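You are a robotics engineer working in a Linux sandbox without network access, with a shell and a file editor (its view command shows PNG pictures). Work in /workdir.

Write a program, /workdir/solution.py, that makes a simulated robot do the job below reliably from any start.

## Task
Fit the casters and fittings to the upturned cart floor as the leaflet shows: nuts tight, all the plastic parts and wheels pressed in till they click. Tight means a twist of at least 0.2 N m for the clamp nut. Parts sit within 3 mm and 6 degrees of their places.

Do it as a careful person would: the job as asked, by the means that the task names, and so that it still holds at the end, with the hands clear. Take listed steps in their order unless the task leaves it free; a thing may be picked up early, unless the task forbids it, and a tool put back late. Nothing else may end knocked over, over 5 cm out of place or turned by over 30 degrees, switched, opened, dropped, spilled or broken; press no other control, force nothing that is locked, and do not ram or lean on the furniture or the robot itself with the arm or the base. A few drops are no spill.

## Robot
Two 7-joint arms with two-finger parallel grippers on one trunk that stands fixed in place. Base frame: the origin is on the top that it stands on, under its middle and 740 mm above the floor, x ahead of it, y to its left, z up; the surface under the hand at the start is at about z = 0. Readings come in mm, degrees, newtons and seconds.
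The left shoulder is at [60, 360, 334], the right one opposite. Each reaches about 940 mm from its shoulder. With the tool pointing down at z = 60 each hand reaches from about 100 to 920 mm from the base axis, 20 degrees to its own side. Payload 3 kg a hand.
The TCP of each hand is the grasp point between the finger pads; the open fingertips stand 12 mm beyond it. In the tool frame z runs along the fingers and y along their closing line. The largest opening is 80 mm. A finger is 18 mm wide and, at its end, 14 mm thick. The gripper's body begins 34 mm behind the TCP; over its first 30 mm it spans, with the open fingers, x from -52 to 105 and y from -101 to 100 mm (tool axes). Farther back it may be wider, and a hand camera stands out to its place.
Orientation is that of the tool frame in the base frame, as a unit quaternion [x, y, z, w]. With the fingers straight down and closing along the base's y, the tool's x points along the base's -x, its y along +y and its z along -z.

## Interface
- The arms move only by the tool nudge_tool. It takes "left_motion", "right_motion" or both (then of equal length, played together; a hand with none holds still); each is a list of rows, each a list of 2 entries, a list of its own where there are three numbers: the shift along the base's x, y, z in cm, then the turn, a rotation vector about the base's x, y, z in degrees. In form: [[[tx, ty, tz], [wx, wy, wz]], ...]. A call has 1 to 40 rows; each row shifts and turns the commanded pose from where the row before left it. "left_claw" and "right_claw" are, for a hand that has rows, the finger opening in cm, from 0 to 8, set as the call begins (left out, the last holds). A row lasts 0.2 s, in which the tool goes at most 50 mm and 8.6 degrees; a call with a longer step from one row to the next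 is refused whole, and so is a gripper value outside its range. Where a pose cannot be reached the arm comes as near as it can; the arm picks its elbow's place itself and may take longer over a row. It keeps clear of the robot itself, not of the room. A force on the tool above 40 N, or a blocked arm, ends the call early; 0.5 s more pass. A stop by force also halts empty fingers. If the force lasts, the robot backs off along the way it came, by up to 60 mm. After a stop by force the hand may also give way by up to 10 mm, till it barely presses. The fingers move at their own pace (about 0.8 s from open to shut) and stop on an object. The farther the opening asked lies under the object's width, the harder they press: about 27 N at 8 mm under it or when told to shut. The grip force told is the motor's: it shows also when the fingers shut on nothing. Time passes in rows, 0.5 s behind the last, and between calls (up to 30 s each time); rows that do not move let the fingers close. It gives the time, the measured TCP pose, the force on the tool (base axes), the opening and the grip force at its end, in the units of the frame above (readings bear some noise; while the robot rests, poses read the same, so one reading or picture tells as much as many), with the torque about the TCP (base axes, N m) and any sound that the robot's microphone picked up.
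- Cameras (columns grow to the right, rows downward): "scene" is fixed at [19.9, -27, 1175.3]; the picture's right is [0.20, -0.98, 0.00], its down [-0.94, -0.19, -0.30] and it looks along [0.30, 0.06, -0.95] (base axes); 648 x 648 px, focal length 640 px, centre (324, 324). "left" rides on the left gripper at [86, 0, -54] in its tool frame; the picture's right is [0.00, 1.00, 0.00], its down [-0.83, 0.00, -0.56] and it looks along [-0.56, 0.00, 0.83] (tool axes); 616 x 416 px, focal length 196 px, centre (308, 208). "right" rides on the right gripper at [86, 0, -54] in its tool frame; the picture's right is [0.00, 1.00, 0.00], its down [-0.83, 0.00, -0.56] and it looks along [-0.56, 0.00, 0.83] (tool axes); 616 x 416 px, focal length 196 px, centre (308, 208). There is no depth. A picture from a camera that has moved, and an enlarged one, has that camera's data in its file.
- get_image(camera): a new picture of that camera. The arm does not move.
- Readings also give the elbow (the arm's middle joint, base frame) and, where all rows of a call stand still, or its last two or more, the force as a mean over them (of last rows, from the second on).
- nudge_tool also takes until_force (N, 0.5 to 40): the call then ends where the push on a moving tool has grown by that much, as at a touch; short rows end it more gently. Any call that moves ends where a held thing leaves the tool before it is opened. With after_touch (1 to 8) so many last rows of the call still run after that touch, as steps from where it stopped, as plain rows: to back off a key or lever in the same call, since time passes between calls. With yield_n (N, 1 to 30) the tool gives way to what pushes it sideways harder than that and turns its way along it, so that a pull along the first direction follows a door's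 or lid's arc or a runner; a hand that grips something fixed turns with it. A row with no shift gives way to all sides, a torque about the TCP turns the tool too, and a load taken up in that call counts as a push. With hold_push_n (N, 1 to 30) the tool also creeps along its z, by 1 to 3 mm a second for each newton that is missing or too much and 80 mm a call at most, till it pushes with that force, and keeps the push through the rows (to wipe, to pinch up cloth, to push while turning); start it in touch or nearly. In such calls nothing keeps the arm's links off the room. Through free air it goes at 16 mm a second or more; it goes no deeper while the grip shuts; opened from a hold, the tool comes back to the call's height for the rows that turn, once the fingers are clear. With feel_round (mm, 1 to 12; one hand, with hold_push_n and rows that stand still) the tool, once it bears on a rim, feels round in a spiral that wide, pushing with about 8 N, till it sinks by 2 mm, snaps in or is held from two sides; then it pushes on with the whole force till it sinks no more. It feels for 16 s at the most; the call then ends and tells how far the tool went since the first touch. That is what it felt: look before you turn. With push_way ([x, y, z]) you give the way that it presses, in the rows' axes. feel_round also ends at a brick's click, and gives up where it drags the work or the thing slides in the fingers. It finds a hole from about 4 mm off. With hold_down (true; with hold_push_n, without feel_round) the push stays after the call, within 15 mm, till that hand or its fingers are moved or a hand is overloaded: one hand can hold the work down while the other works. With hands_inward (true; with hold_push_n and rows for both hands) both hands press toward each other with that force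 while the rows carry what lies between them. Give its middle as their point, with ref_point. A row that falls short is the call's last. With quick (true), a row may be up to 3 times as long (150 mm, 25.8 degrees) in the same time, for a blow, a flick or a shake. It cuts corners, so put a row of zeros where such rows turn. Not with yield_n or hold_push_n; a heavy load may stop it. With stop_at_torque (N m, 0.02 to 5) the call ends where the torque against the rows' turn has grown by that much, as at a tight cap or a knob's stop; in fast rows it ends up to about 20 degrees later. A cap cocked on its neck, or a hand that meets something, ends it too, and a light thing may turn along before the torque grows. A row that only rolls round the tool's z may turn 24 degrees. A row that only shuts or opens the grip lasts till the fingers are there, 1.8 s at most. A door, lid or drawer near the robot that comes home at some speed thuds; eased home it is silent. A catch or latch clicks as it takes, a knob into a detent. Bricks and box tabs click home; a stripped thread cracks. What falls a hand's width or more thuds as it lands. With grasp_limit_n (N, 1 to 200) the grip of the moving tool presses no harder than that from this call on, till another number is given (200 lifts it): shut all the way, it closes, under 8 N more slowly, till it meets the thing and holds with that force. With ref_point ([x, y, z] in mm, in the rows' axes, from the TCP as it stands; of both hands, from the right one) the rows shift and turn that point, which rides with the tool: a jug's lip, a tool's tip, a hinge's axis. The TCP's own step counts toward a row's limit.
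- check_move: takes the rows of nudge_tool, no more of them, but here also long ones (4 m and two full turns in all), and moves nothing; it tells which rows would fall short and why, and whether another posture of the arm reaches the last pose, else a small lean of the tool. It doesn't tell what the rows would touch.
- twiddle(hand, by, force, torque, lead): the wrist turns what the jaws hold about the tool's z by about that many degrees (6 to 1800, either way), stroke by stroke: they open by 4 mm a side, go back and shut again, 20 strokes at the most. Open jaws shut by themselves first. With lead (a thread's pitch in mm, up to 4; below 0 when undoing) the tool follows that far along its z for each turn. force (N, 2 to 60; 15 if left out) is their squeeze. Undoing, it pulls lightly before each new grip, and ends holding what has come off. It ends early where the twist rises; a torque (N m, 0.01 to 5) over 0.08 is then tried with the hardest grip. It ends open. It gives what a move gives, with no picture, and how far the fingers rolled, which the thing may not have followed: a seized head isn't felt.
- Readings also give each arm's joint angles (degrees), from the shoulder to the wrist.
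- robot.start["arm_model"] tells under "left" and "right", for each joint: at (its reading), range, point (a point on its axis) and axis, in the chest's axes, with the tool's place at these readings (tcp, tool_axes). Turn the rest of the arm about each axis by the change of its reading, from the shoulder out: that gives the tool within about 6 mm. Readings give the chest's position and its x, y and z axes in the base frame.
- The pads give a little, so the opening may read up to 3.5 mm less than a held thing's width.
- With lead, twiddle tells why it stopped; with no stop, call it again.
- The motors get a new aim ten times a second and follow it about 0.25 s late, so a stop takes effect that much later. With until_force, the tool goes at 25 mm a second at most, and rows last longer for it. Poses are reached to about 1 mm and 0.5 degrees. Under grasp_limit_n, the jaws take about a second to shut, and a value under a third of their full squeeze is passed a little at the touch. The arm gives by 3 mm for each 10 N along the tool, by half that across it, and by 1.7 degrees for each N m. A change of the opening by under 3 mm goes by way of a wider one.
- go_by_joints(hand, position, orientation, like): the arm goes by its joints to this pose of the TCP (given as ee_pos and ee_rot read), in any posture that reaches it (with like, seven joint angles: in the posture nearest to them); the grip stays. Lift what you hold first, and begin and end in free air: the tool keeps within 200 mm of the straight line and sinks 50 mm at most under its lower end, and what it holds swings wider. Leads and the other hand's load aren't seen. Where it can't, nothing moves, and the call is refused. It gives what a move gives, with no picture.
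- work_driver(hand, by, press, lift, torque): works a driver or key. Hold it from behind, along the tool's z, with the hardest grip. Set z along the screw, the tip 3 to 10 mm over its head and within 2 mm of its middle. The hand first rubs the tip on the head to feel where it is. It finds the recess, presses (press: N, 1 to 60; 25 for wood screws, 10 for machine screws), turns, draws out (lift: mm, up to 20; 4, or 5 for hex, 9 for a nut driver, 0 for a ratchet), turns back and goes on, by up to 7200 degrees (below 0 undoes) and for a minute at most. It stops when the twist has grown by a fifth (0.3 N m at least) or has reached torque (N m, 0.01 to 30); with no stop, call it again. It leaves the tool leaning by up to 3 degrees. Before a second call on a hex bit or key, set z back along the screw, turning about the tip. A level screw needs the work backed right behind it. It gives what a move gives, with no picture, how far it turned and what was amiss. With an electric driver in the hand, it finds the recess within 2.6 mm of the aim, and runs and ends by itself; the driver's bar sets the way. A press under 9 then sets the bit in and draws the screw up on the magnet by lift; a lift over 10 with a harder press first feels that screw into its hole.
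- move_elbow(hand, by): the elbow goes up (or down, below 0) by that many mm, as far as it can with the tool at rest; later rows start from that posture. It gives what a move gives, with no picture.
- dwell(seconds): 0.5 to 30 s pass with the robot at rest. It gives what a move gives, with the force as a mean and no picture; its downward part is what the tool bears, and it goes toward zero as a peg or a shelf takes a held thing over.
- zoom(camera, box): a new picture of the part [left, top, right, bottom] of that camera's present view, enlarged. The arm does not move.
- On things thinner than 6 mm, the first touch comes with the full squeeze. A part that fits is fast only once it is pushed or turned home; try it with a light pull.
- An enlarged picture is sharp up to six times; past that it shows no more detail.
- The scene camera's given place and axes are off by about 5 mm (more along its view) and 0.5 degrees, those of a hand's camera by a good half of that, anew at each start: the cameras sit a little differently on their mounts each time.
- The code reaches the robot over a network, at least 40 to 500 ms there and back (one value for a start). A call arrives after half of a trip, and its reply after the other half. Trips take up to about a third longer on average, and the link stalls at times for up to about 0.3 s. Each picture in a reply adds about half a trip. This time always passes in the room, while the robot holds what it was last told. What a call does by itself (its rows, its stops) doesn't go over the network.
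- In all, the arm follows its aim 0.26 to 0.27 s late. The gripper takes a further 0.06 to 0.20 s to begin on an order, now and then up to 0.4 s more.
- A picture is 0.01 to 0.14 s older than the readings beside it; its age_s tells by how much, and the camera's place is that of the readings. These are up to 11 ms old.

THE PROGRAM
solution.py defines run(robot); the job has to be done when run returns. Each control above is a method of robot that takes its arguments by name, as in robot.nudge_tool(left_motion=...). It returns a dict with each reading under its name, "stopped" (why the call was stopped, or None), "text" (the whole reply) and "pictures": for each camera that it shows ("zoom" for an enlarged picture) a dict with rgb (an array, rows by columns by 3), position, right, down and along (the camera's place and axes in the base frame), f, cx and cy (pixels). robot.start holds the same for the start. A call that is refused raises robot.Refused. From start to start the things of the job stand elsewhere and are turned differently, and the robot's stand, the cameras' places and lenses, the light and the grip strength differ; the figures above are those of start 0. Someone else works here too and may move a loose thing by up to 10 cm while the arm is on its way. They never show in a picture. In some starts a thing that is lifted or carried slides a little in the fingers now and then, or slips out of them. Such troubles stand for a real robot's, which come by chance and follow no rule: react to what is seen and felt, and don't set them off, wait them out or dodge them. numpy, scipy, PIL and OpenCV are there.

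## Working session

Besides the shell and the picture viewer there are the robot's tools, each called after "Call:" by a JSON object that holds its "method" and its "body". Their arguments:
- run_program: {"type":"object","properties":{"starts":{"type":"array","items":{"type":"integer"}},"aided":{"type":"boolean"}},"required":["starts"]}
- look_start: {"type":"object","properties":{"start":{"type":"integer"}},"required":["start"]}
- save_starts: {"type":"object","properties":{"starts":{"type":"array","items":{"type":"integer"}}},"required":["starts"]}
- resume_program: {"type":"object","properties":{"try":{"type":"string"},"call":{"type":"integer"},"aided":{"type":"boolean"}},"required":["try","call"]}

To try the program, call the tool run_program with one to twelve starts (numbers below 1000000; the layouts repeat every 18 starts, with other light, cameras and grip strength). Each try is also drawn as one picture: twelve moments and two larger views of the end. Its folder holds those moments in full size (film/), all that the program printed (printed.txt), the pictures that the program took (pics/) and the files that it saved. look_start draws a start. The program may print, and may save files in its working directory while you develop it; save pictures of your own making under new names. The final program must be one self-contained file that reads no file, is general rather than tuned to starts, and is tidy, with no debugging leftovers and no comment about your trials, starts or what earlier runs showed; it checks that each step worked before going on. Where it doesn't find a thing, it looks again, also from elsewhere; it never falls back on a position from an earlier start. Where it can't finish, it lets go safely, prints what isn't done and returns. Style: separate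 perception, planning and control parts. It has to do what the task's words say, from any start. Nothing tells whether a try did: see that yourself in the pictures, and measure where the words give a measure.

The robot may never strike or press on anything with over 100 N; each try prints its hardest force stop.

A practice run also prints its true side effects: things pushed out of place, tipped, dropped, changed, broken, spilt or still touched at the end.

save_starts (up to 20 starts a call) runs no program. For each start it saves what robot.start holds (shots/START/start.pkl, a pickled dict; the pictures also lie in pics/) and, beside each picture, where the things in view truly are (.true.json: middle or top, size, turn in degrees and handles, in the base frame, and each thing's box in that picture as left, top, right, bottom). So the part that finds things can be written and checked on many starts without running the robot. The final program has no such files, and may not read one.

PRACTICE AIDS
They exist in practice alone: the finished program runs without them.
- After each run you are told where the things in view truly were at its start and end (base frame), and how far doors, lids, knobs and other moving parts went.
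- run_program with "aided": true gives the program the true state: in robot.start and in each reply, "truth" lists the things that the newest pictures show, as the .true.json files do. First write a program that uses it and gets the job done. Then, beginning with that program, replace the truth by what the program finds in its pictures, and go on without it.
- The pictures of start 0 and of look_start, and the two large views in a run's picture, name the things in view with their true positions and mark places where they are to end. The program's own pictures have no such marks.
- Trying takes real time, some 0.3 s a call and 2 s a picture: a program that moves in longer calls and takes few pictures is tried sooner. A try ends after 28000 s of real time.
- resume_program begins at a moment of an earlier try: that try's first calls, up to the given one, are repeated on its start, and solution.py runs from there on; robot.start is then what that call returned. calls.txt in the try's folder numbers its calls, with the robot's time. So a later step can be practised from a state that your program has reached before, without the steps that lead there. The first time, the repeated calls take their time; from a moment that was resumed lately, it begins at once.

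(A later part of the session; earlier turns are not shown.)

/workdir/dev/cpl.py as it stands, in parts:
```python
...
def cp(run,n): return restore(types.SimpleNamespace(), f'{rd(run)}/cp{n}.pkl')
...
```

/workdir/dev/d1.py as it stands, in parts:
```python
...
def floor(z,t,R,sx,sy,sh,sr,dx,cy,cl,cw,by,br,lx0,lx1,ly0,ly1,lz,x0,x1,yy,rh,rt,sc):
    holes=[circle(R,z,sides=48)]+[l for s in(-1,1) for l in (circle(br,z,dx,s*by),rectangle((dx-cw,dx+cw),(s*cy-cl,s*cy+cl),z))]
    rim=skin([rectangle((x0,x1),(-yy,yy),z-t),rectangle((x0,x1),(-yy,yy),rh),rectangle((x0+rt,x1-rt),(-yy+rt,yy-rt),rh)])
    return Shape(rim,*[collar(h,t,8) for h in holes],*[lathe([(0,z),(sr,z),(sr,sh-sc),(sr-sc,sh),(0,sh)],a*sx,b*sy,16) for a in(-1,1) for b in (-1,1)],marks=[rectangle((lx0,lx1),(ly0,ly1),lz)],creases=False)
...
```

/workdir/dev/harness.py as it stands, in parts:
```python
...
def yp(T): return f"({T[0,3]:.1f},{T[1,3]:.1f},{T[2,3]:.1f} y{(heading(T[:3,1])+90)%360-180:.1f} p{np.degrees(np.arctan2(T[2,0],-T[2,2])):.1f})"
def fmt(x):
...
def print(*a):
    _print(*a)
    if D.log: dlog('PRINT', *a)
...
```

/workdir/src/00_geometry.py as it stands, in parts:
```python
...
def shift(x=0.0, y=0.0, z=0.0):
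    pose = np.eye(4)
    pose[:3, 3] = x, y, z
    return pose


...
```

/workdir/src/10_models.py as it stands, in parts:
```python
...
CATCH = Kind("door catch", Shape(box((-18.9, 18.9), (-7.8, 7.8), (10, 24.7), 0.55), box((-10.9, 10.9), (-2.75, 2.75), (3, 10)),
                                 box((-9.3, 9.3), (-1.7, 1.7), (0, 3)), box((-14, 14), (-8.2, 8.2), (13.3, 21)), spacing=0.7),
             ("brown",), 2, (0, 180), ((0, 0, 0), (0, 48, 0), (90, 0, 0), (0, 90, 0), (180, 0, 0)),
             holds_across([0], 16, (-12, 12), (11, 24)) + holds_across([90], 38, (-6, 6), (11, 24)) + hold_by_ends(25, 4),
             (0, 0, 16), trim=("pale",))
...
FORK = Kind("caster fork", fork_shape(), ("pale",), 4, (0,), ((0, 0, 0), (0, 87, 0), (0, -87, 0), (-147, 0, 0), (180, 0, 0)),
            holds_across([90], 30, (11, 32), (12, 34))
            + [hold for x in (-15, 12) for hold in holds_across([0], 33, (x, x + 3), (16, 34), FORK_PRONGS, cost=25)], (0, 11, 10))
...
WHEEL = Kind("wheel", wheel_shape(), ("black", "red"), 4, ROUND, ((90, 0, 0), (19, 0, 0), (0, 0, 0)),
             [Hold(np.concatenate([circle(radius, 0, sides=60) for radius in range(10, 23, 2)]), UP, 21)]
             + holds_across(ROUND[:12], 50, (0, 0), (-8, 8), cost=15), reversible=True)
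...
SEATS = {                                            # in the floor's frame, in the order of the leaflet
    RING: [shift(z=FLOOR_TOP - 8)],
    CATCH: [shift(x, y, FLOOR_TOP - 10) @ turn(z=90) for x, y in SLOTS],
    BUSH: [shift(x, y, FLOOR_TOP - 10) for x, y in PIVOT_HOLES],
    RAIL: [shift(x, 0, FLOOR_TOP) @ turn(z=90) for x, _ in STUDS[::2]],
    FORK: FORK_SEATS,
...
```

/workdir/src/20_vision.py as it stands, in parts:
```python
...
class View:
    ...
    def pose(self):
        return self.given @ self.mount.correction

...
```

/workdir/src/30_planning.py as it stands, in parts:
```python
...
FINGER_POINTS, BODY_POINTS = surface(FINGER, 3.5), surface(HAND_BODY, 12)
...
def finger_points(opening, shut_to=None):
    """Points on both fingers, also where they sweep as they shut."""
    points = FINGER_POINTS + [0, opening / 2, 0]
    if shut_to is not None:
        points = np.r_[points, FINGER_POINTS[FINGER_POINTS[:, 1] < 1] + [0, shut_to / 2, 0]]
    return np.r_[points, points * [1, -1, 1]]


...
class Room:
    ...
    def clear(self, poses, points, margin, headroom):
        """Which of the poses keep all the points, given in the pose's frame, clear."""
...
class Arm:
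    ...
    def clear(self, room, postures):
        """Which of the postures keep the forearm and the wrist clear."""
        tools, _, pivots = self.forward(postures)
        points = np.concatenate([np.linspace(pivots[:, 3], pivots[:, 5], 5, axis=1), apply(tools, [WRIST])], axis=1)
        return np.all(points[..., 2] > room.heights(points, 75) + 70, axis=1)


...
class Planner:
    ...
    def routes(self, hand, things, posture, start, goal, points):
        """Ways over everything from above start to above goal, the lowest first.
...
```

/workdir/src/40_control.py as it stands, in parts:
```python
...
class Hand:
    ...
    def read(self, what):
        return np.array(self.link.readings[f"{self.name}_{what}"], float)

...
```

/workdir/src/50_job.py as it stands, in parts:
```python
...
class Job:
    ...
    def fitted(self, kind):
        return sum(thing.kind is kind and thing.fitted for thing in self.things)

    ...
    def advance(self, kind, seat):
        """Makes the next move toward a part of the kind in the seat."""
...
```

```bash
cd /workdir; cat src/20_vision.py | sed -n 300,530p; cat dev/cpl.py; cat dev/harness.py; cat build.py; cat S L K
```

```text
                evidence.flat[area] = match.flat[area] = match.flat[area] * ramp(theirs, 0.4, 0.1)
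            self._evidence[view] = np.where(view.hand_mask, 0, evidence).astype(np.float32)
        return self._evidence[view]

    def screens(self, point):
        """The triangles of the known things that may hide something at a point."""
        near = [thing.triangles for thing in self.known
                if norm(thing.middle - point) < thing.kind.shape.radius + self.kind.shape.radius + 25]
        return np.concatenate(near) if near else None

    def has_room(self, pose):
        thing = Thing(self.kind, pose)
        return not any(pierces(thing, other.pose) if other.kind is FLOOR else thing.overlaps(other)
                       for other in self.known if other.kind is not ARM_FOOT)

    def best_views(self, point, most=3):
        def worth(view):
            pixels = view.project(point + min(self.kind.shape.radius, 60) * 0.7 * circle(1, 0, sides=6))
            return view.sample(~view.hand_mask, pixels).mean() ** 2 * view.scale(point) * unit(view.pose[:3, 3] - point)[2]
        ranked = sorted(self.views, key=worth, reverse=True)[:most]
        return [view for view in ranked if worth(view) > 0.25 * worth(ranked[0])]

    def quality(self, views, pose, screens):
        """0 to 1: how well the edges and the colour in the views suit the thing at a pose."""
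        shape, sums = self.kind.shape, np.zeros(5)
        for view in views:
            edges, scale = edge_support(view, [shape], pose, screens), view.scale(apply(pose, shape.middle))
            if len(edges) < 8:
                continue
            outline = view.silhouette(apply(pose, shape.triangles))
            border = cv2.dilate(outline.view(np.uint8), np.ones((3, 3)), iterations=int(3 + 2 * scale)) > cv2.dilate(
                outline.view(np.uint8), np.ones((3, 3)), iterations=2)
            inside, outside = self.evidence(view)[outline], self.evidence(view)[border]
            if len(inside) and len(outside):
                sums += len(edges) * scale * np.array([1, edges.mean(), np.maximum(inside, 0).mean(),
                                                       max(np.abs(inside).mean(), 0.5), np.maximum(outside, 0).mean()])
        _, edges, coloured, telling, spilt = sums / max(sums[0], 1e-9)
        return edges * (coloured / max(telling, 1e-9)) * (1 - 0.7 * spilt)

    def scan(self, views, pose, offsets, step, screens):
        """(score, pose) for the offset, on a grid of that step, at which a pose suits the views best."""
        shape, edge_sum, colour_sum, count = self.kind.shape, 0, 0, 0
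        skin_points = shape.skin[np.linspace(0, len(shape.skin) - 1, 50).astype(int)]
        for view in views:
            points, tangents = visible_edges(view, shape, pose, screens, 110)
            if len(points) < 8:
                continue
            normals = edge_pixels(view, pose, points, tangents)[1]
            spots = apply(pose, np.concatenate([points, skin_points]))
            pixels = view.project(spots + np.eye(4, 3)[:, None])
            pixels = np.tensordot(np.c_[offsets, 1 - offsets.sum(axis=1)].astype(np.float32), pixels.astype(np.float32), 1)
            direction = np.round(np.arctan2(normals[:, 1], normals[:, 0]) * 8 / np.pi).astype(int) % 8
            maps = view.edge_maps(max(1, round(0.6 * step * view.scale(np.r_[apply(pose, shape.middle)[:2], 15]))))
            edge_sum += view.sample(maps, pixels[:, :len(points)], direction).sum(axis=1) / 255
            colour_sum += view.sample(self.evidence(view), pixels[:, len(points):]).mean(axis=1) * len(points)
            count += len(points)
        scores = edge_sum / count * (1 + colour_sum / count) if count else np.zeros(1)
        return scores.max(), shift(*offsets[scores.argmax()]) @ pose

    def refine(self, views, pose, screens, reach=3.0, level=True):
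        """The pose nearby at which the edges fit; if level, at the same height and tilt."""
        shape = self.kind.shape
        middle = apply(pose, shape.middle)
        reaches = np.geomspace(reach, max(0.6, min(reach, 2 / views[0].scale(middle))), 4 if level else 6)
        axes = np.eye(6)[[0, 1, 5]] if level else np.eye(6)
        step = align(lambda x: [(view, shape, moved(pose, x @ axes, middle)) for view in views],
                     axes @ [reach, reach, reach, 8, 8, 5], reaches, screens, 250)
        return moved(pose, step @ axes, middle)

    def near(self, point, radius, rests=None):
        """(quality, pose) of the best fit with its middle about within a radius of a point, in one of the ways of lying."""
        kind, step = self.kind, max(2.0, radius / 7)
        rests = rests or [shift(z=z) @ rest for rest in kind.rests for z in supports(self.known, point)]
        point = np.r_[point[:2], apply(rests[-1], kind.shape.middle)[2]]
        views, screens, offsets = self.best_views(point), self.screens(point), disc(radius, step)
        yaw_step = np.clip(np.degrees(2 * step / kind.shape.radius), 3, 15)
        poses = [shift(*point[:2]) @ turn(z=yaw) @ rest for rest in rests
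                 for yaw in (np.arange(0, kind.period(rest), yaw_step) if kind.period(rest) > 15 else [0])]
        ranked = sorted((self.scan(views[:2], pose, offsets, step, screens) for pose in poses), key=lambda guess: -guess[0])
        fits, tried = [(0.0, None)], []
        for score, pose in ranked:
            lie = kind.lie(pose)
            alike = [other for way, other in tried if way == lie]
            if score <= 0.7 * ranked[0][0] or len(alike) >= 3 or any(
                    angle_between(pose[:2, :3].ravel(), other[:2, :3].ravel()) < 20 and abs(pose[2, 3] - other[2, 3]) < 1
                    for other in alike):
                continue
            tried.append((lie, pose))
            pose = self.refine(views, pose, screens, max(3.0, radius / 5))
            if self.has_room(pose):
                fits.append((self.quality(views, pose, screens) * (0.95 if lie else 1), pose))
        return max(fits, key=lambda fit: fit[0])

    def likeness(self, pose, screens):
        """(0 to 1, the length of the edges in view) for a thing at a pose, which may lie on things of its own colour."""
        kind, edges, colours, length = self.kind, [], [[0]], 0
        points = apply(pose, kind.shape.skin[::1 + len(kind.shape.skin) // 300])
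        for view in self.views:
            edges.append(edge_support(view, [kind.shape], pose, screens))
            length += len(visible_edges(view, kind.shape, pose, screens, 5000)[0])
            pixels = view.project(points if screens is None else points[~view.hidden(points, screens)])
            colours.append(view.sample(view.coloured(kind.colours + kind.trim), pixels)[view.sample(~view.hand_mask, pixels)])
        return np.concatenate(edges).mean() ** 1.5 * np.concatenate(colours).mean() ** 0.5, length

    def anyhow(self, point, guesses):
        """(quality, pose) of the best fit near a point, at any tilt and height. This takes views from several sides."""
        kind, shape, views = self.kind, self.kind.shape, self.views
        step = np.clip(shape.radius / 6, 4, 12)
        screens, offsets = self.screens(point), disc(4.5 * step, step, np.arange(0, 45, step))
        poses = [shift(*point[:2]) @ turn(z=yaw) @ pose for pose in kind.tumbles(1.2 * step)
                 for yaw in np.arange(0, kind.period(pose), np.degrees(1.7 * step / shape.radius))]
        tries, fits, chance = [(guess, reach) for guess in guesses for reach in (2, step)], [], np.random.default_rng(0)
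        for _, pose in sorted((self.scan(views, pose, offsets, step, None) for pose in poses), key=lambda guess: -guess[0]):
            if len(tries) < 32 and all(kind.gap(pose, other) > 1.5 * step for other, _ in tries):
                tries.append((pose, step))
        for reach, leaders in ((step / 1.5, 4), (step / 2, 2), (0, 0)):
            for pose in (self.refine(views, guess, screens, way, level=False) for guess, way in tries):
                if self.has_room(pose) and Thing(kind, pose).bottom > -3:
                    fits.append((*self.likeness(pose, screens), pose))
            fits.sort(key=lambda fit: -fit[0] * fit[1] ** 0.5)
            spans = np.ptp(shape.corners, axis=0)[[[1, 2], [0, 2], [0, 1]]].max(axis=1)
            spread = reach * np.r_[0.75, 0.75, 0.75, 2.2 * np.degrees(1 / spans)]
            tries = [(pose @ moved(np.eye(4), chance.normal(0, spread), shape.middle), reach)
                     for _, _, pose in fits[:leaders] for _ in range(4)]
        self.dbg = fits
        return fits[0][::2] if fits else (0.0, None)

    def spots(self, most, region=None):
        """Places on the table whose colour suggests the kind, the likeliest first."""
        shape = self.kind.shape
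        plans = [plan_of(self.views, self.evidence, z) for z in ((shape.middle[2], shape.middle[2] + 16) if shape.radius < 45 else (5,))]
        best = np.full(PLAN.shape[:2], -1, np.float32)
        half = int(shape.radius / PLAN_STEP) + 7
        rest = self.kind.rests[0]
        for yaw in np.arange(0, self.kind.period(rest), 15 if shape.radius < 100 else 5):
            footprint = np.zeros((2 * half + 1,) * 2, np.uint8)
            for corners in apply(turn(z=yaw) @ rest, shape.triangles)[..., 1::-1] / PLAN_STEP + half:
                cv2.fillConvexPoly(footprint, corners.round().astype(np.int32), 1)
            border = cv2.dilate(footprint, np.ones((11, 11))) - cv2.dilate(footprint, np.ones((5, 5)))
            template = footprint / footprint.sum() - 0.5 * border / border.sum()
            for plan in plans:
                best = np.maximum(best, cv2.filter2D(plan, -1, template.astype(np.float32), borderType=cv2.BORDER_CONSTANT))
        if region is not None:
            best[~region] = -1
        spots = []
        while len(spots) < most and best.max() > 0.1:
            spots.append(PLAN[np.unravel_index(best.argmax(), best.shape)])
            best[norm(PLAN - spots[-1], axis=2) < min(shape.radius, 30) + 3] = -1
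        return spots


def calibrate(views, floor):
    """Sets the mounts of both cameras from their views of the floor and of the fingers; gives the floor's true pose."""
    mounts = list(dict.fromkeys(view.mount for view in views))
    errors = [mount.error for mount in mounts]

    def sights(x):
        for number, (mount, error) in enumerate(zip(mounts, errors)):
            mount.set(error + x[3 + 8 * number:9 + 8 * number])
        seen = [(view, FLOOR_FACE, moved(floor, np.r_[x[:2], 0, 0, 0, x[2]])) for view in views]
        for view, (number, side) in itertools.product(views, enumerate((1, -1))):
            play = x[9 + 8 * mounts.index(view.mount) + number]
            seen.append((view, STRIPE_MARKS[number], view.tool @ shift(y=side * view.opening / 2 + play)))
        return seen

    x = align(sights, [3, 3, 0.5] + [3, 3, 3, 0.3, 0.3, 0.3, 0.3, 0.3] * len(mounts), (6, 5, 4, 3, 2, 1.5, 1, 1))
    return moved(floor, np.r_[x[:2], 0, 0, 0, x[2]])


def supports(known, point):
    """The heights at which something may stand near a point."""
    heights = [0.0]
    for thing in known:
        local = apply(inv(thing.pose), np.r_[point[:2], 0])[:2]
        corners = thing.kind.shape.corners
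        if thing.kind in (BLOCK, FLOOR) and np.all((local > corners[:, :2].min(axis=0)) & (local < corners[:, :2].max(axis=0))):
            heights = [8.0, 16.0] if thing.kind is BLOCK else [0.0, FLOOR_TOP]
    return heights


def find_station(views, region):
    """The floor and the other large things on the table."""
    known = [Thing(ARM_FOOT, shift(60, y)) for y in (360, -360)] + [Thing(POST_FOOT, shift())]
    for kind, radius in ((FLOOR, 20), (LEAFLET, 42), (BLOCK, 20), (STRIPS, 20), (CARTON, 42)):
        search = Search(views, kind, known)
        fits = [search.near(spot, radius) for spot in search.spots(2, ndimage.binary_dilation(region, iterations=30))]
        quality, pose = max(fits, key=lambda fit: fit[0], default=(0, None))
        if quality > 0.35:
            known += [Thing(each, pose) for each in (FLOOR_PIECES if kind is FLOOR else [kind])]
    return known


def find_parts(views, known, kind, count, region):
    """Up to count more things of a kind, each with the quality of its fit."""
    if not count:
        return []
    search = Search(views, kind, known)
    fits = [search.near(spot, 20 if kind.shape.radius > 45 else 12) for spot in search.spots(count + 5, region)]
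    found = []
    for quality, pose in sorted(fits, key=lambda fit: -fit[0]):
        if quality > 0.05 and len(found) < count + 1:
            thing = Thing(kind, pose)
            if not any(thing.overlaps(other) or norm(thing.middle - other.middle) < 12 for _, other in found):
                found.append((quality, thing))
    return found


def find_in_hand(view, kind, expected):
    """(quality, pose in the tool's frame) of a held part. It can slide and swivel between the pads, but little else."""
    shapes = [kind.shape, *kind.details]

    def fit_from(start):
        def held(x):
            return view.tool @ moved(start, x, np.zeros(3))
        step = align(lambda x: [(view, shape, held(x)) for shape in shapes], [1.5, 0.5, 0.7, 0.3, 1.5, 0.5],
                     (5, 4, 3, 2, 1.2, 0.8, 0.6, 0.6))
        return edge_support(view, shapes, held(step)).mean(), inv(view.tool) @ held(step)

    best = max((fit_from(shift(x) @ expected) for x in (0, -3, 3)), key=lambda fit: fit[0])
    if best[0] < 0.6:
        for x, z, swivel in itertools.product((0, -6, 6), (0, 5, -5), (0, -5, 5, -12, 12, -20, 20)):
            best = max(best, fit_from(shift(x, 0, z + 6) @ turn(y=swivel) @ shift(z=-6) @ expected), key=lambda fit: fit[0])
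    return best
# load the dev build offline with a checkpoint:  from cpl import *; job=cp('014_start2',107)
import subprocess,glob,pickle,types,sys
_s=''.join(open(f).read() for f in sorted(glob.glob('/workdir/src/*.py')))+"\nQUICK=False\nRESUME=None\nSTOP=None\n"+open('/workdir/dev/harness.py').read()
exec(compile(_s,'sol','exec'),globals())
def dlog(*a): print(*a)
def rd(run): return glob.glob(f'/workdir/runs/{run}*')[0]
def cp(run,n): return restore(types.SimpleNamespace(), f'{rd(run)}/cp{n}.pkl')
def vw(run,n,mount=None):
    p,e,tc,o=pickle.load(open(f'{rd(run)}/v{n}.pkl','rb')); m=mount or Mount()
    if not mount: m.set(e); m.table_colour=tc
    return View(p,m,o)
def draw(view,items,scale=1):
    im=cv2.resize(view.rgb,None,fx=scale,fy=scale,interpolation=cv2.INTER_CUBIC)
    for (shape,pose),c in zip(items,itertools.cycle([(255,0,0),(0,200,0),(0,0,255),(255,0,255)])):
        for x,y in (view.project(apply(pose,visible_edges(view,shape,pose)[0]))+.5)*scale-.5: cv2.circle(im,(int(round(x)),int(round(y))),0 if scale==1 else 1,c,-1)
    return im
def show(ims,cols=2,name='a'):
    h=max(i.shape[0] for i in ims); w=max(i.shape[1] for i in ims); rows=-(-len(ims)//cols); out=np.zeros((rows*h,cols*w,3),np.uint8)
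    for k,i in enumerate(ims): out[k//cols*h:k//cols*h+i.shape[0],k%cols*w:k%cols*w+i.shape[1]]=i
    cv2.imwrite(f'/workdir/view/{name}.png',out[...,::-1])

# ---- development harness ----
import pickle, time, traceback, os, re, glob
np.set_printoptions(precision=2, suppress=True, linewidth=250)
KINDS = {k.name: k for k in PARTS + (FLOOR, BATTENS, STUDS_AND_LABEL, LEAFLET, CARTON, BLOCK, STRIPS, ARM_FOOT, POST_FOOT)}
class D: n = 0; t0 = time.time(); log = None; views = 0; t = 0
def dlog(*a):
    D.log.write(f"[{D.n} t{D.t:.0f} r{time.time()-D.t0:.0f}] " + ' '.join(str(x) for x in a) + '\n'); D.log.flush()
def yp(T): return f"({T[0,3]:.1f},{T[1,3]:.1f},{T[2,3]:.1f} y{(heading(T[:3,1])+90)%360-180:.1f} p{np.degrees(np.arctan2(T[2,0],-T[2,2])):.1f})"
def fmt(x):
    if isinstance(x, Thing): return f"{x.kind.name}@{x.middle.round(1)}L{x.kind.lie(x.pose)}"
    if isinstance(x, Transfer): return f"<{x.hand} c{x.cost:.0f} w{x.width} p{x.play},{x.release_play} o{len(x.way_out)} to{yp(x.target@x.grip)}>"
    if isinstance(x, np.ndarray) and x.shape == (4, 4): return yp(x)
    if isinstance(x, (Kind, Hand)): return x.name
    if isinstance(x, (float, np.floating)): return f"{x:.2f}"
    if isinstance(x, (tuple, list)) and len(x) < 7: return '[' + ','.join(fmt(y) for y in x) + ']'
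    if isinstance(x, (int, str, bool, np.bool_, type(None))) or isinstance(x, np.ndarray) and x.size < 8: return str(x)
    return '.'
def trace(owner, name, before=False):
    f = getattr(owner, name) if owner else globals()[name]
    def g(*a, **k):
        args = ','.join(fmt(x) for x in a[1 if owner else 0:])
        if before: dlog('>', name, args)
        try: r = f(*a, **k)
        except Trouble as e:
            dlog('!', name, 'TROUBLE', e); raise
        if not before: dlog('=', name, args, '->', fmt(r))
        return r
    if owner: setattr(owner, name, g)
    else: globals()[name] = g
class Proxy:
    def __init__(s, robot): s.r = robot; s.start = robot.start; s.Refused = robot.Refused
    def __getattr__(s, name):
        def call(**k):
            D.n += 1
            try: r = getattr(s.r, name)(**k)
            except s.Refused as e:
                dlog('REFUSED', name, e); raise
            D.t = r.get('time_s', D.t)
            o = {a: b for a, b in k.items() if not a.endswith('motion') and a not in ('position', 'orientation', 'like', 'push_way', 'box')}
            h = k.get('hand') or ('left' if 'left_motion' in k else 'right')
            if 'left_ee_pos' in r:
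                T = frame(Rotation.from_quat(r[h+'_ee_rot']).as_matrix().T, r[h+'_ee_pos'])
                rows = k.get(h+'_motion', []); tot = np.sum([x[0] for x in rows], axis=0)*10 if rows else ''
                extra = [l for l in r['text'].split('\n') if l.strip() and not re.match(r'\s*(stops so far|left_|right_|chest |time_s|heard|(left|right) joints allow)', l) and l != r['stopped']]
                dlog('  ', name[:5], h[0], len(rows), tot, o or '', yp(T), 'F', r[h+'_contact_force'], 'M', r[h+'_moment'], 'w', r[h+'_gripper_width'], ('TOUCH' + r['stopped'][14:18] if 'as much as was asked' in r['stopped'] else r['stopped']) if r['stopped'] else '', ' | '.join(extra)[:400],
                     {a: b for a, b in r.items() if not a.startswith(('stops so far', 'left', 'right', 'chest', 'time_s', 'text', 'truth', 'pictures', 'stopped'))} or '')
            elif name == 'check_move':
                if 'every row is in reach' not in r['text']: dlog('   check', h, r['text'][:300].replace('\n', ' '))
            return r
        return call
_init = View.__init__
def _view(s, picture, mount, opening):
    _init(s, picture, mount, opening); s.id = D.n
    if D.log: pickle.dump((picture, mount.error, mount.table_colour, opening), open(f'v{D.n}.pkl', 'wb')); dlog('   view', D.n)
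View.__init__ = _view
def checkpoint(job):
    pickle.dump(dict(things=[(t.kind.name, t.pose, t.fitted) for t in job.things], floor=job.floor, active=job.active, region=np.packbits(job.planner.region),
                     mounts={n: (h.mount.error, h.mount.table_colour) for n, h in job.hands.items()}, n=D.n, start={k: v for k, v in job.link.robot.start.items() if k != 'pictures'},
                     lens={n: dict(h.lens, rgb=np.zeros(h.lens['rgb'].shape[:2]+(0,))) for n, h in job.hands.items()}, readings=job.link.readings), open(f'cp{D.n}.pkl', 'wb'))
def restore(robot, path):
    c = pickle.load(open(path, 'rb')); robot.start = dict(c['start'], pictures=c['lens']); job = Job(robot); D.n = c['n']
    job.things = [Thing(KINDS[a], b, f) for a, b, f in c['things']]; job.floor = c['floor']; job.active = c['active']; job.link.readings = c['readings']
    if job.missing(STUDS_AND_LABEL): job.things.append(Thing(STUDS_AND_LABEL, job.floor))
    job.planner.set_table(np.unpackbits(c['region'])[:PLAN.shape[0]*PLAN.shape[1]].reshape(PLAN.shape[:2]) > 0)
    for n, (e, tc) in c['mounts'].items(): job.hands[n].mount.set(e); job.hands[n].mount.table_colour = tc
    return job
_advance = Job.advance
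def _adv(s, kind, seat):
    checkpoint(s); dlog('CP', kind.name, seat[:3, 3])
    if STOP and kind.name in STOP: raise SystemExit
    return _advance(s, kind, seat)
Job.advance = _adv
_fih = find_in_hand
def find_in_hand(view, kind, expected):
    r = _fih(view, kind, expected); d = step_between(expected, r[1]); d[:3] = apply(r[1], kind.shape.middle) - apply(expected, kind.shape.middle)
    pickle.dump((kind.name, expected, r[1]), open(f'h{view.id}.pkl', 'wb')); dlog('= in_hand', kind.name, f'q{r[0]:.2f}', d); return r
_near = Search.near
def _nr(s, point, radius, rests=None):
    r = _near(s, point, radius, rests)
    if len(s.views) == 1: dlog('= near', s.kind.name, f'q{r[0]:.2f}', r[1] is not None and fmt(Thing(s.kind, r[1])), 'was', np.round(point, 1))
    return r
Search.near = _nr
_any = Search.anyhow
def _an(s, point, guesses):
    t = time.process_time(); r = _any(s, point, guesses)
    if D.log: pickle.dump((s.kind.name, [v.id for v in s.views], [(k.kind.name, k.pose, k.fitted) for k in s.known], point, guesses, r), open(f'a{D.n}.pkl', 'wb'))
    dlog('= anyhow', s.kind.name, f'q{r[0]:.2f}', r[1] is not None and (fmt(Thing(s.kind, r[1])), r[1][2, :3]), 'was', np.round(point, 1), f'cpu {time.process_time()-t:.0f}'); return r
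Search.anyhow = _an
for n in ('fit', 'set_aside', 'press', 'ease', 'take_stock', 'look_at', 'insert', 'recover', 'survey', 'tighten', 'unload', 'look_anew', 'examine'):
    if hasattr(Job, n): trace(Job, n, True)
trace(None, 'calibrate'); _fp = find_parts
def find_parts(views, known, kind, count, region):
    r = _fp(views, known, kind, count, region)
    if count: dlog('= find_parts', kind.name, count, fmt(r))
    return r
_print = print
def print(*a):
    _print(*a)
    if D.log: dlog('PRINT', *a)
if QUICK:
    _full = Job.tighten
    def _tight(s, seat):
        if not s.fitted(NUT) and not RESUME: return _full(s, seat)
        s.reach_for(seat[:3, 3] + NUT_GRIP * UP, range(0, 360, 15), 39, 0)
        s.link.call("twiddle", hand=s.hand.name, by=120, force=25, lead=1.0, torque=0.3)
        s.hand.move(shift(z=45) @ s.hand.pose, speed=15, until_force=12)
    Job.tighten = _tight
def run(robot):
    D.log = open('log.txt', 'w'); robot = Proxy(robot); cv2.setNumThreads(1)
    job = restore(robot, RESUME) if RESUME else Job(robot)
    try: (globals().get('experiment') or Job.work)(job); job.finish()
    except SystemExit: pass
    except Exception as e: print('EXC', repr(e)); dlog(traceback.format_exc())
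    dlog('mounts', [h.mount.error for h in job.hands.values()])
    print('fitted', sum(t.fitted for t in job.things), 'calls', D.n, f'sim {D.t:.0f} real {time.time()-D.t0:.0f} cpu {time.process_time():.0f} rss', __import__('resource').getrusage(0).ru_maxrss//1024)
import sys,glob
s=''.join(open(f).read() for f in sorted(glob.glob('/workdir/src/*.py')))
a=dict(x.split('=',1) for x in sys.argv[1:] if '=' in x)
if 'final' not in sys.argv:
    cp=a.get('cp'); cp=cp and glob.glob(f"/workdir/runs/{cp.split(':')[0]}*/cp{cp.split(':')[1]}.pkl")[0]
    s+=f"\nQUICK={'quick' in sys.argv}\nRESUME={cp!r}\nSTOP={a.get('stop','').replace('_',' ').split(',') if 'stop' in a else None!r}\n"+open('/workdir/dev/harness.py').read()+(open(a['x']).read() if 'x' in a else '')
compile(s,'solution.py','exec'); open('/workdir/solution.py','w').write(s)
#!/bin/bash
# story of a run: only the decisions
/workdir/L "$@" | grep -E "DROP|TROUBLE|anyhow|find_parts|> (set_aside|press|survey)|EXC|Error|40 N|REFUSED|left the tool" | grep -v -E "! (insert|press|look_at|tighten|unload|examine)|TROUBLE forced" | sed -E 's/(axle|caster|door|pivot|clamp) //g; s/array//; s/,\([-0-9., ]* y[-0-9.]* p[-0-9.]*\)$//; s/ to\(.*//; s/\.[0-9]([] ])/\1/g'
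#!/bin/bash
# L run from to
awk -v a=${2:-0} -v b=${3:-999999} '{n=substr($1,2)+0; if ($1 ~ /^\[/ && n>=a && n<=b) print}' $(ls -d /workdir/runs/$1* | head -1)/log.txt | grep -v '   view' | sed -E "s/ r[0-9]+\]/]/; s/ +/ /g; s/'//g; s/(left|right)_claw/claw/; s/until_force/uf/; s/nudge //" | cut -c1-${W:-190}
#!/bin/bash
# short log: drops plain moves
/workdir/L "$@" | grep -v -E '\] [lr] [0-9]+ \[[^]]*\] (\{claw: [0-9.]*\} |\{uf: (4|12)\} )?\([^)]*\) F \[[^]]*\] M \[[^]]*\] w [0-9.]+ $'
```

```bash
cd /workdir; ls runs | tail -12; ./S 037_start6 780 | head -12; echo; ./S 037_start8 | head -20; ./L 037_start6 788 800 | head -20
```

```text
036_start13
036_start17
036_start4
036_start7
037_start1
037_start3
037_start5
037_start6
037_start8
037_start9
038_start9
039_start9
[792 t1853] ! fit TROUBLE the right hand finds no way
[796 t1857] ! fit TROUBLE the right hand finds no way
[800 t1861] ! fit TROUBLE the right hand finds no way
[804 t1864] ! fit TROUBLE the right hand finds no way
[808 t1868] ! fit TROUBLE the right hand finds no way
[812 t1872] ! fit TROUBLE the right hand finds no way
[816 t1876] ! fit TROUBLE the right hand finds no way
[820 t1880] ! fit TROUBLE the right hand finds no way
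[824 t1885] ! fit TROUBLE the right hand finds no way
[828 t1890] ! fit TROUBLE the right hand finds no way
[832 t1894] ! fit TROUBLE the right hand finds no way
[836 t1898] ! fit TROUBLE the right hand finds no way

[49 t84] > survey .
[49 t84] = find_parts rail 2 [[0.72,rail@[460 309. 6]L0],[0.67,rail@[392 402. 6]L0]]
[49 t84] = find_parts ring 1 [[0.79,ring@[ 439 -236 14. ]L0],[0.09,ring@[527. 340 14. ]L0]]
[49 t84] = find_parts fork 4 [[0.58,fork@[554 335 19]L0],[0.58,fork@[276 215 19]L0],[0.58,fork@[176 67 19]L0],[0.54,fork@[130 225 19.
[49 t84] = find_parts wheel 4 [[0.64,wheel@[152 -82 24]L0],[0.63,wheel@[ 164 -211 24]L0],[0.61,wheel@[ 328 -323 24]L0],[0.60,wheel@[ 647 -269. 24]L0],[0.08,wheel@[ 421.
[49 t84] = find_parts nut 4 [[0.71,nut@[ 473 -492 10]L0],[0.68,nut@[ 552 -251 10]L0],[0.66,nut@[ 344 -256 10]L0],[0.52,nut@[195 -17 10]L
[49 t84] = find_parts catch 2 [[0.58,catch@[ 280 -295 8]L2],[0.50,catch@[ 232 -519 12]L0]]
[56 t126] = find_parts bush 2 [[0.68,bush@[ 178 -316. 11]L0],[0.68,bush@[ 646. -341 11]L0],[0.26,bush@[ 64. 445 8]L1]]
[81 t167] > set_aside catch@[ 233 -519 12]L0,<right c34 w16 p6.0,6 o0
[113 t228] = find_parts catch 1 [[0.65,catch@[ 625 -480 12]L0]]
[119 t242] ! fit TROUBLE the catch is not where it was
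[128 t254] = find_parts catch 1 [[0.54,catch@[ 590 -426 8]L2]]
[128 t254] > set_aside catch@[ 590 -426 8]L2,<right c28 w38 p6.0,6 o0
[132 t278] ! set_aside TROUBLE the right hand finds no way
[132 t278] > set_aside catch@[ 590 -426 8]L2,<right c68 w38 p6.0,6 o0
[136 t298] ! set_aside TROUBLE the right hand finds no way
[136 t298] > set_aside catch@[ 590 -426 8]L2,<right c108 w38 p6.0,6 o0
[140 t318] ! set_aside TROUBLE the right hand finds no way
[140 t318] > set_aside catch@[ 590 -426 8]L2,<right c148 w38 p6.0,6 o0
[144 t334] ! set_aside TROUBLE the right hand finds no way
[788 t1848] r 3 [ 0. 0. 45.] {uf: 12} (351.0,154.2,118.4 y90.1 p0.2) F [-0.4, 0.0, -0.4] M [-0.03, -0.01, 0.0] w 32.4 
[788 t1848] CP wheel [351.64 -64.02 50.5 ]
[788 t1848] > fit wheel@[ 727.3 -265.5 24.9]L0,<right c54 w50 p6.0,3.5 o0 to(337.1,-65.8,57.1 y-0.1 p-35.0)>,(351.6,-64.0,50.5 y179.9 p-90.0)
[790 t1848] > ease right
[791 t1851] r 2 [ 0. 0. 81.6] (351.7,151.5,201.3 y90.1 p0.2) F [-0.9, 0.4, 0.0] M [-0.02, -0.01, -0.01] w 32.4 
[792 t1853] go_by r 0 {hand: right} (351.3,154.1,199.7 y90.2 p0.2) F [0.2, 0.0, 0.0] M [0.0, 0.0, -0.01] w 32.4 
[792 t1853] ! fit TROUBLE the right hand finds no way
[792 t1853] PRINT Trying again: the right hand finds no way.
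[792 t1853] > recover wheel,(351.6,-64.0,50.5 y179.9 p-90.0)
[792 t1853] CP wheel [351.64 -64.02 50.5 ]
[792 t1853] > fit wheel@[ 727.3 -265.5 24.9]L0,<right c94 w50 p6.0,3.5 o0 to(337.1,-65.8,57.1 y-0.1 p-35.0)>,(351.6,-64.0,50.5 y179.9 p-90.0)
[794 t1853] > ease right
[795 t1856] r 1 [0. 0. 0.3] (351.2,154.3,200.5 y90.2 p0.2) F [-0.6, 0.6, -0.6] M [0.02, -0.01, -0.02] w 32.4 
[796 t1857] go_by r 0 {hand: right} (351.2,154.3,200.5 y90.2 p0.2) F [-0.6, -0.2, 0.0] M [0.0, 0.01, 0.0] w 32.4 
[796 t1857] ! fit TROUBLE the right hand finds no way
[796 t1857] PRINT Trying again: the right hand finds no way.
[796 t1857] > recover wheel,(351.6,-64.0,50.5 y179.9 p-90.0)
[796 t1857] CP wheel [351.64 -64.02 50.5 ]
[796 t1857] > fit wheel@[ 727.3 -265.5 24.9]L0,<right c134 w50 p6.0,3.5 o0 to(337.1,-65.8,57.1 y-0.1 p-35.0)>,(351.6,-64.0,50.5 y179.9 p-90.0)
[798 t1857] > ease right
```

```bash
cd /workdir; ./S 037_start3 | head -70
```

```text
[49 t96] > survey .
[49 t96] = find_parts rail 2 [[0.72,rail@[400 418 6]L0],[0.65,rail@[271 622 6]L0]]
[49 t96] = find_parts ring 1 [[0.78,ring@[ 432 -112 14. ]L0],[0.12,ring@[226 369 14. ]L0]]
[49 t96] = find_parts fork 4 [[0.63,fork@[230 241 19]L0],[0.62,fork@[181 366 19]L0],[0.62,fork@[255 367 19]L0],[0.58,fork@[521. 453 19.
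[49 t96] = find_parts wheel 4 [[0.64,wheel@[240 107 24]L0],[0.61,wheel@[ 629 -369 24]L0],[0.60,wheel@[ 409 -365 24]L0],[0.60,wheel@[ 199 -349 24]L0],[0.13,wheel@[183.
[49 t96] = find_parts nut 4 [[0.65,nut@[218 22 10]L0],[0.65,nut@[ 312 -354 10]L0],[0.63,nut@[ 195 -150 10]L0],[0.60,nut@[ 70 -62 10]L0]]
[49 t96] = find_parts catch 2 [[0.57,catch@[ 571. -198 12]L0],[0.44,catch@[ 656 -195 12]L0]]
[55 t136] = find_parts bush 2 [[0.73,bush@[ 509 -253 19]L0],[0.57,bush@[ 187 -208 9. ]L2],[0.14,bush@[ 780 -336 9. ]L2]]
[107 t237] > set_aside catch@[ 656 -195 12]L0,<right c1 w16 p6.0,6 o0
[115 t252] ! set_aside TROUBLE the catch is not where it was
[126 t270] = find_parts catch 1 [[0.52,catch@[ 581 -177 8]L2]]
[126 t270] > set_aside catch@[ 581 -177 8]L2,<right c20 w38 p6.0,6 o0
[135 t308] > set_aside catch@[ 581 -177 8]L2,<right c23 w25 p6.0,6 o0
[169 t380] = find_parts catch 1 [[0.57,catch@[ 417 -138 8]L2]]
[169 t380] > set_aside catch@[ 417 -138 8]L2,<right c25 w38 p6.0,6 o0
[202 t444] = find_parts catch 1 [[0.65,catch@[ 417 -134 12]L0]]
[249 t578] r 40 [0. 0. 0.] {hold_push_n: 10} (508.2,-254.2,49 y15 p9.6) F [-0.8, 0.3, -0] M [0.01, 0.0, 0.02] w 0 stopped in row 5 (right hand): the held thing left the tool; the com
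[249 t578] ! fit TROUBLE the bush is not in the fingers
[260 t596] = find_parts bush 1 [[0.74,bush@[ 510. -253 19]L0],[0.09,bush@[ 764 -450 11]L0]]
[273 t625] = anyhow bush q0.69 (bush@[ 510 -254. 22]L0, ([0.01, 0.02, 1. ])) was [ 510. -253 19] cpu 4
[300 t712] > press bush
[306 t722] > set_aside bush@[ 188 -208 9. ]L2,<left c35 w18 p6.0,6 o0
[314 t752] > set_aside bush@[ 188 -209 9. ]L2,<left c36 w18 p6.0,6 o0
[350 t832] = find_parts bush 1 [[0.67,bush@[ 394 -136 9. ]L2]]
[350 t832] > set_aside bush@[ 394 -136 9. ]L2,<left c26 w18 p6.0,6 o0
[388 t914] = find_parts bush 1 [[0.83,bush@[ 640 -226 11]L0],[0.19,bush@[410 -43 25]L1]]
[417 t969] > press bush
[448 t1025] > press rail
[544 t1204] > set_aside fork@[255 367 19]L0,<left c36 w30 p6.0,6 o0
[580 t1269] = find_parts fork 1 [[0.49,fork@[320 367 19]L0],[0.23,fork@[ 135 -384 18. ]L1]]
[600 t1296] ! fit TROUBLE the right hand finds no way
[627 t1348] > set_aside fork@[182 365 19]L0,<right c59 w33 p6.0,6 o0
[641 t1373] r 5 [ 0. 0. 30.] {uf: 9} (194.0,338.0,55 y-11 p50.1) F [1.3, -0.8, 0] M [0.0, 0.03, 0] w 0 stopped in row 5 (right hand): the held thing left the tool; the commanded po
[641 t1373] ! set_aside TROUBLE the fork is not in the fingers
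[652 t1391] = find_parts fork 1 [[0.47,fork@[183 368 19]L0],[0.13,fork@[180 351. 19]L4]]
[656 t1404] > set_aside fork@[183 368 19]L0,<right c59 w33 p6.0,6 o0
[674 t1432] r 5 [ 0. 0. 30.] {uf: 9} (194.9,341.3,55 y-11 p49.7) F [0.7, -0.1, 0] M [0.05, 0.02, -0.01] w 0 stopped in row 5 (right hand): the held thing left the tool; the commanded
[674 t1432] ! set_aside TROUBLE the fork is not in the fingers
[685 t1450] = find_parts fork 1 [[0.48,fork@[183. 369. 19]L0],[0.14,fork@[180 352 19]L4]]
[689 t1465] > set_aside fork@[183 369 19]L0,<right c59 w33 p6.0,6 o0
[704 t1488] ! set_aside TROUBLE the fork is not in the fingers
[709 t1496] REFUSED go_by_joints it found no way there; nothing moved
[709 t1496] ! look_anew TROUBLE the right hand finds no way
[709 t1496] ! recover TROUBLE the right hand finds no way
[725 t1520] > survey .
[725 t1520] = find_parts fork 1 [[0.56,fork@[180. 360 19]L0],[0.06,fork@[ 457 -236 26. ]L1]]
[725 t1520] > set_aside fork@[180. 360 19]L0,<right c63 w33 p6.0,6 o0
[742 t1567] r 5 [ 0. 0. 30.] {uf: 9} (192.1,332.3,52 y-18 p49.7) F [1.9, -0.5, 3] M [0.02, -0.01, -0.02] w 0 stopped in row 5 (right hand): the held thing left the tool; the commande
[742 t1567] ! set_aside TROUBLE the fork is not in the fingers
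[753 t1585] = find_parts fork 1 [[0.49,fork@[174 371 19]L0],[0.14,fork@[156 383 18. ]L2]]
[757 t1600] > set_aside fork@[175. 371 19]L0,<right c59 w33 p6.0,6 o0
[769 t1619] ! set_aside TROUBLE the fork is not in the fingers
[788 t1652] = find_parts fork 1 [[0.61,fork@[322 369 19]L0],[0.31,fork@[332 379 19]L4]]
[804 t1667] ! fit TROUBLE the right hand finds no way
[1149 t3132] ! fit TROUBLE the fingers met something on the way down to the wheel
[1161 t3160] = find_parts wheel 1 [[0.67,wheel@[ 410 -365 24]L0],[0.35,wheel@[553 -4. 24]L0]]
```

```bash
cd /workdir/dev; export OMP_NUM_THREADS=1 OPENBLAS_NUM_THREADS=1; cat > t30.py <<'E'
from cpl import *
for run,n,kind in (('037_start6',788,WHEEL),('037_start8',128,CATCH),('037_start3',580,FORK),('037_start3',788,FORK)):
    job=cp(run,n)
    seat=job.floor@SEATS[kind][job.fitted(kind)]
    got=[]
    job.fit=lambda t,p,s:got.append((t,p)); job.set_aside=lambda t,p:got.append((t,p))
    Job.advance.__globals__['checkpoint']=lambda j:None
    job.advance(kind,seat)
    t,p=got[0]; tool=t.pose@p.grip; print(run,n,fmt(t),fmt(p),'pick',yp(tool))
    room=job.planner.room(job.things)
    goal=shift(z=60)@tool
    for m in (7,9,12): print(m,room.clear(np.array([shift(z=z)@goal for z in (0,50,100,200,400)]),np.r_[BODY_POINTS,finger_points(80)],m,10))
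    h=job.hands[p.hand]
    print('routes',len(list(job.planner.routes(p.hand,job.things,h.read('joint angles'),h.pose,goal,finger_points(80)))), yp(h.pose))
E
python t30.py; cd ..; ./L 037_start3 596 602; ./L 037_start3 627 642; ./L 037_start3 800 806
```

```text
CP wheel [351.64 -64.02  50.5 ]
037_start6 788 wheel@[ 727.3 -265.5   24.9]L0 <right c54 w50 p6.0,3.5 o0 to(337.1,-65.8,57.1 y-0.1 p-35.0)> pick (715.5,-274.2,31.8 y36.3 p-35.0)
7 [ True  True  True  True  True]
9 [False False False False False]
12 [False False False False False]
routes 0 (351.0,154.2,118.4 y90.1 p0.2)
CP door catch [308.98  32.05   7.  ]
037_start8 128 door catch@[ 590.3 -426.4    8.2]L2 <right c28 w38 p6.0,6.0 o0 to(624.0,-470.4,27.6 y90.0 p60.0)> pick (605.5,-426.9,17.8 y177.8 p-30.0)
7 [ True  True  True  True  True]
9 [False False False False False]
12 [False False False False False]
routes 0 (632.1,-488.1,168.5 y120.0 p14.8)
[596 t1296] check right right hand would fall short: row 25, 26 (row 25: the arm would meet the other arm; short by 23.0 mm and 3.0 degrees; no clear posture reaches the last pose from here;
[597 t1296] check right right hand would fall short: row 25, 26 (row 25: the arm would meet the other arm; short by 20.0 mm and 2.0 degrees; no clear posture reaches the last pose from here;
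[598 t1296] check right right hand would fall short: row 25, 26 (row 25: the arm would meet the other arm; short by 23.0 mm and 3.0 degrees; no clear posture reaches the last pose from here;
[599 t1296] check right right hand would fall short: row 25, 26 (row 25: the arm would meet the other arm; short by 20.0 mm and 2.0 degrees; no clear posture reaches the last pose from here;
[600 t1296] check right right hand would fall short: row 25, 26 (row 25: the arm would meet the other arm; short by 23.0 mm and 3.0 degrees; no clear posture reaches the last pose from here;
[600 t1296] ! fit TROUBLE the right hand finds no way
[600 t1296] PRINT Trying again: the right hand finds no way.
[600 t1296] > recover caster fork,(352.3,182.0,19.0 y-0.0 p180.0)
[600 t1296] CP caster fork [352.33 182.04 19. ]
[600 t1296] > fit caster fork@[320.5 367.4 19.9]L0,<right c25 w30 p6.0,6.0 o0 to(352.3,196.9,48.5 y90.0 p-20.0)>,(352.3,182.0,19.0 y-0.0 p180.0)
[601 t1296] check right right hand would fall short: row 1 (row 1: joint 2, 4 at its end (1 is at the shoulder); short by 807.0 mm and 104.0 degrees; another posture of the arm reaches the l
[602 t1296] check right right hand would fall short: row 1 (row 1: the arm would meet the robots body; short by 627.0 mm and 97.0 degrees; another posture of the arm reaches the last pose)
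[627 t1348] r 3 [ 0. 0. 45.] {uf: 12} (353.3,195.7,92.5 y90.3 p-20.4) F [0.1, -0.4, 0.0] M [-0.03, -0.05, 0.0] w 42.1 
[627 t1348] CP caster fork [352.21 10.04 19. ]
[627 t1348] > set_aside caster fork@[182.1 365.6 19.9]L0,<right c59 w33 p6.0,6.0 o0 to(314.9,337.1,27.8 y-45.0 p50.0)>
[631 t1352] r 1 [ 0. 0. 22.5] (352.5,196.0,115.6 y90.5 p-20.3) F [-0.9, 0.2, -0.7] M [0.01, -0.03, -0.01] w 42.1 
[632 t1358] r 24 [-158.84 142.69 -0.6 ] {claw: 8.0} (194.0,338.3,114.8 y-11.8 p49.9) F [-0.1, 0.6, 0.6] M [-0.03, 0.03, -0.01] w 80.0 
[633 t1359] r 1 [ -0.34 0.39 -27.01] (193.5,339.8,87.2 y-11.7 p50.1) F [0.1, 0.4, 1.1] M [-0.02, -0.03, -0.02] w 80.0 
[634 t1360] r 1 [0. 0. 0.] (193.1,338.8,87.2 y-11.9 p49.9) F [0.0, -0.5, 0.0] M [-0.01, 0.0, -0.02] w 80.0 
[635 t1360] = near caster fork q0.57 caster fork@[183. 365.6 19.9]L0 was [182.1 365.6 19.9]
[637 t1364] r 1 [ 1.42 -0.11 0.59] {claw: 4.5} (194.5,339.2,88.5 y-11.9 p49.9) F [0.6, -0.7, -0.4] M [-0.02, -0.03, 0.02] w 45.3 
[638 t1366] r 6 [ 0.02 -0.51 -26.7 ] {uf: 4} (194.2,338.9,61.3 y-11.7 p49.9) F [-0.4, -0.5, -0.4] M [0.0, 0.0, -0.04] w 45.3 
[639 t1368] r 7 [ 0.32 -0.21 -33.51] {uf: 4} (194.2,338.3,27.7 y-11.6 p50.1) F [0.7, 0.1, 0.1] M [0.0, -0.01, -0.03] w 45.3 
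[640 t1370] r 1 [0. 0. 0.] {claw: 0.0} (194.5,338.6,29.8 y-11.6 p50.2) F [-0.3, -2.4, 5.1] M [-0.01, 0.04, 0.03] w 31.7 
[641 t1373] r 5 [ 0. 0. 30.] {uf: 9} (194.0,338.0,55.6 y-11.8 p50.1) F [1.3, -0.8, 0.7] M [0.0, 0.03, 0.0] w 0.0 stopped in row 5 (right hand): the held thing left the tool; the commanded po
[641 t1373] ! set_aside TROUBLE the caster fork is not in the fingers
[641 t1373] PRINT Trying again: the caster fork is not in the fingers.
[641 t1373] > recover caster fork,(352.2,10.0,19.0 y180.0 p180.0)
[641 t1373] > unload 
[642 t1374] r 1 [0. 0. 0.] {claw: 0.8} (194.0,338.0,55.7 y-11.8 p50.1) F [0.3, 0.6, -0.3] M [-0.01, 0.02, 0.02] w 8.1 
[800 t1667] check right right hand would fall short: row 25 (row 25: the arm would meet the other arm; short by 9.0 mm and 1.0 degrees; no clear posture reaches the last pose from here; it d
[801 t1667] check right right hand would fall short: row 25 (row 25: the arm would meet the other arm; short by 7.0 mm and 0.0 degrees; no clear posture reaches the last pose from here; it d
[802 t1667] check right right hand would fall short: row 25 (row 25: the arm would meet the other arm; short by 9.0 mm and 1.0 degrees; no clear posture reaches the last pose from here; it d
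[803 t1667] check right right hand would fall short: row 25 (row 25: the arm would meet the other arm; short by 7.0 mm and 0.0 degrees; no clear posture reaches the last pose from here; it d
[804 t1667] check right right hand would fall short: row 25 (row 25: the arm would meet the other arm; short by 9.0 mm and 1.0 degrees; no clear posture reaches the last pose from here; it d
[804 t1667] ! fit TROUBLE the right hand finds no way
[804 t1667] PRINT Trying again: the right hand finds no way.
[804 t1667] > recover caster fork,(352.2,10.0,19.0 y180.0 p180.0)
[804 t1667] CP caster fork [352.21 10.04 19. ]
[804 t1667] > fit caster fork@[322.3 369.7 19.9]L0,<left c26 w30 p6.0,6.0 o0 to(352.2,-5.3,47.2 y90.0 p50.0)>,(352.2,10.0,19.0 y180.0 p180.0)
[806 t1671] r 1 [ 0.8 -0.5 -0.8] {claw: 8.0} (290.3,-700.2,339.4 y-55.1 p0.3) F [0.6, 0.2, 0.9] M [-0.03, -0.03, -0.02] w 80.0 Traceback (most recent call last):
  File "/workdir/dev/t30.py", line 3, in <module>
    job=cp(run,n)
  File "/workdir/dev/cpl.py", line 7, in cp
    def cp(run,n): return restore(types.SimpleNamespace(), f'{rd(run)}/cp{n}.pkl')
                          ~~~~~~~^^^^^^^^^^^^^^^^^^^^^^^^^^^^^^^^^^^^^^^^^^^^^^^^^
  File "sol", line 2182, in restore
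FileNotFoundError: [Errno 2] No such file or directory: '/workdir/runs/037_start3/cp580.pkl'
```

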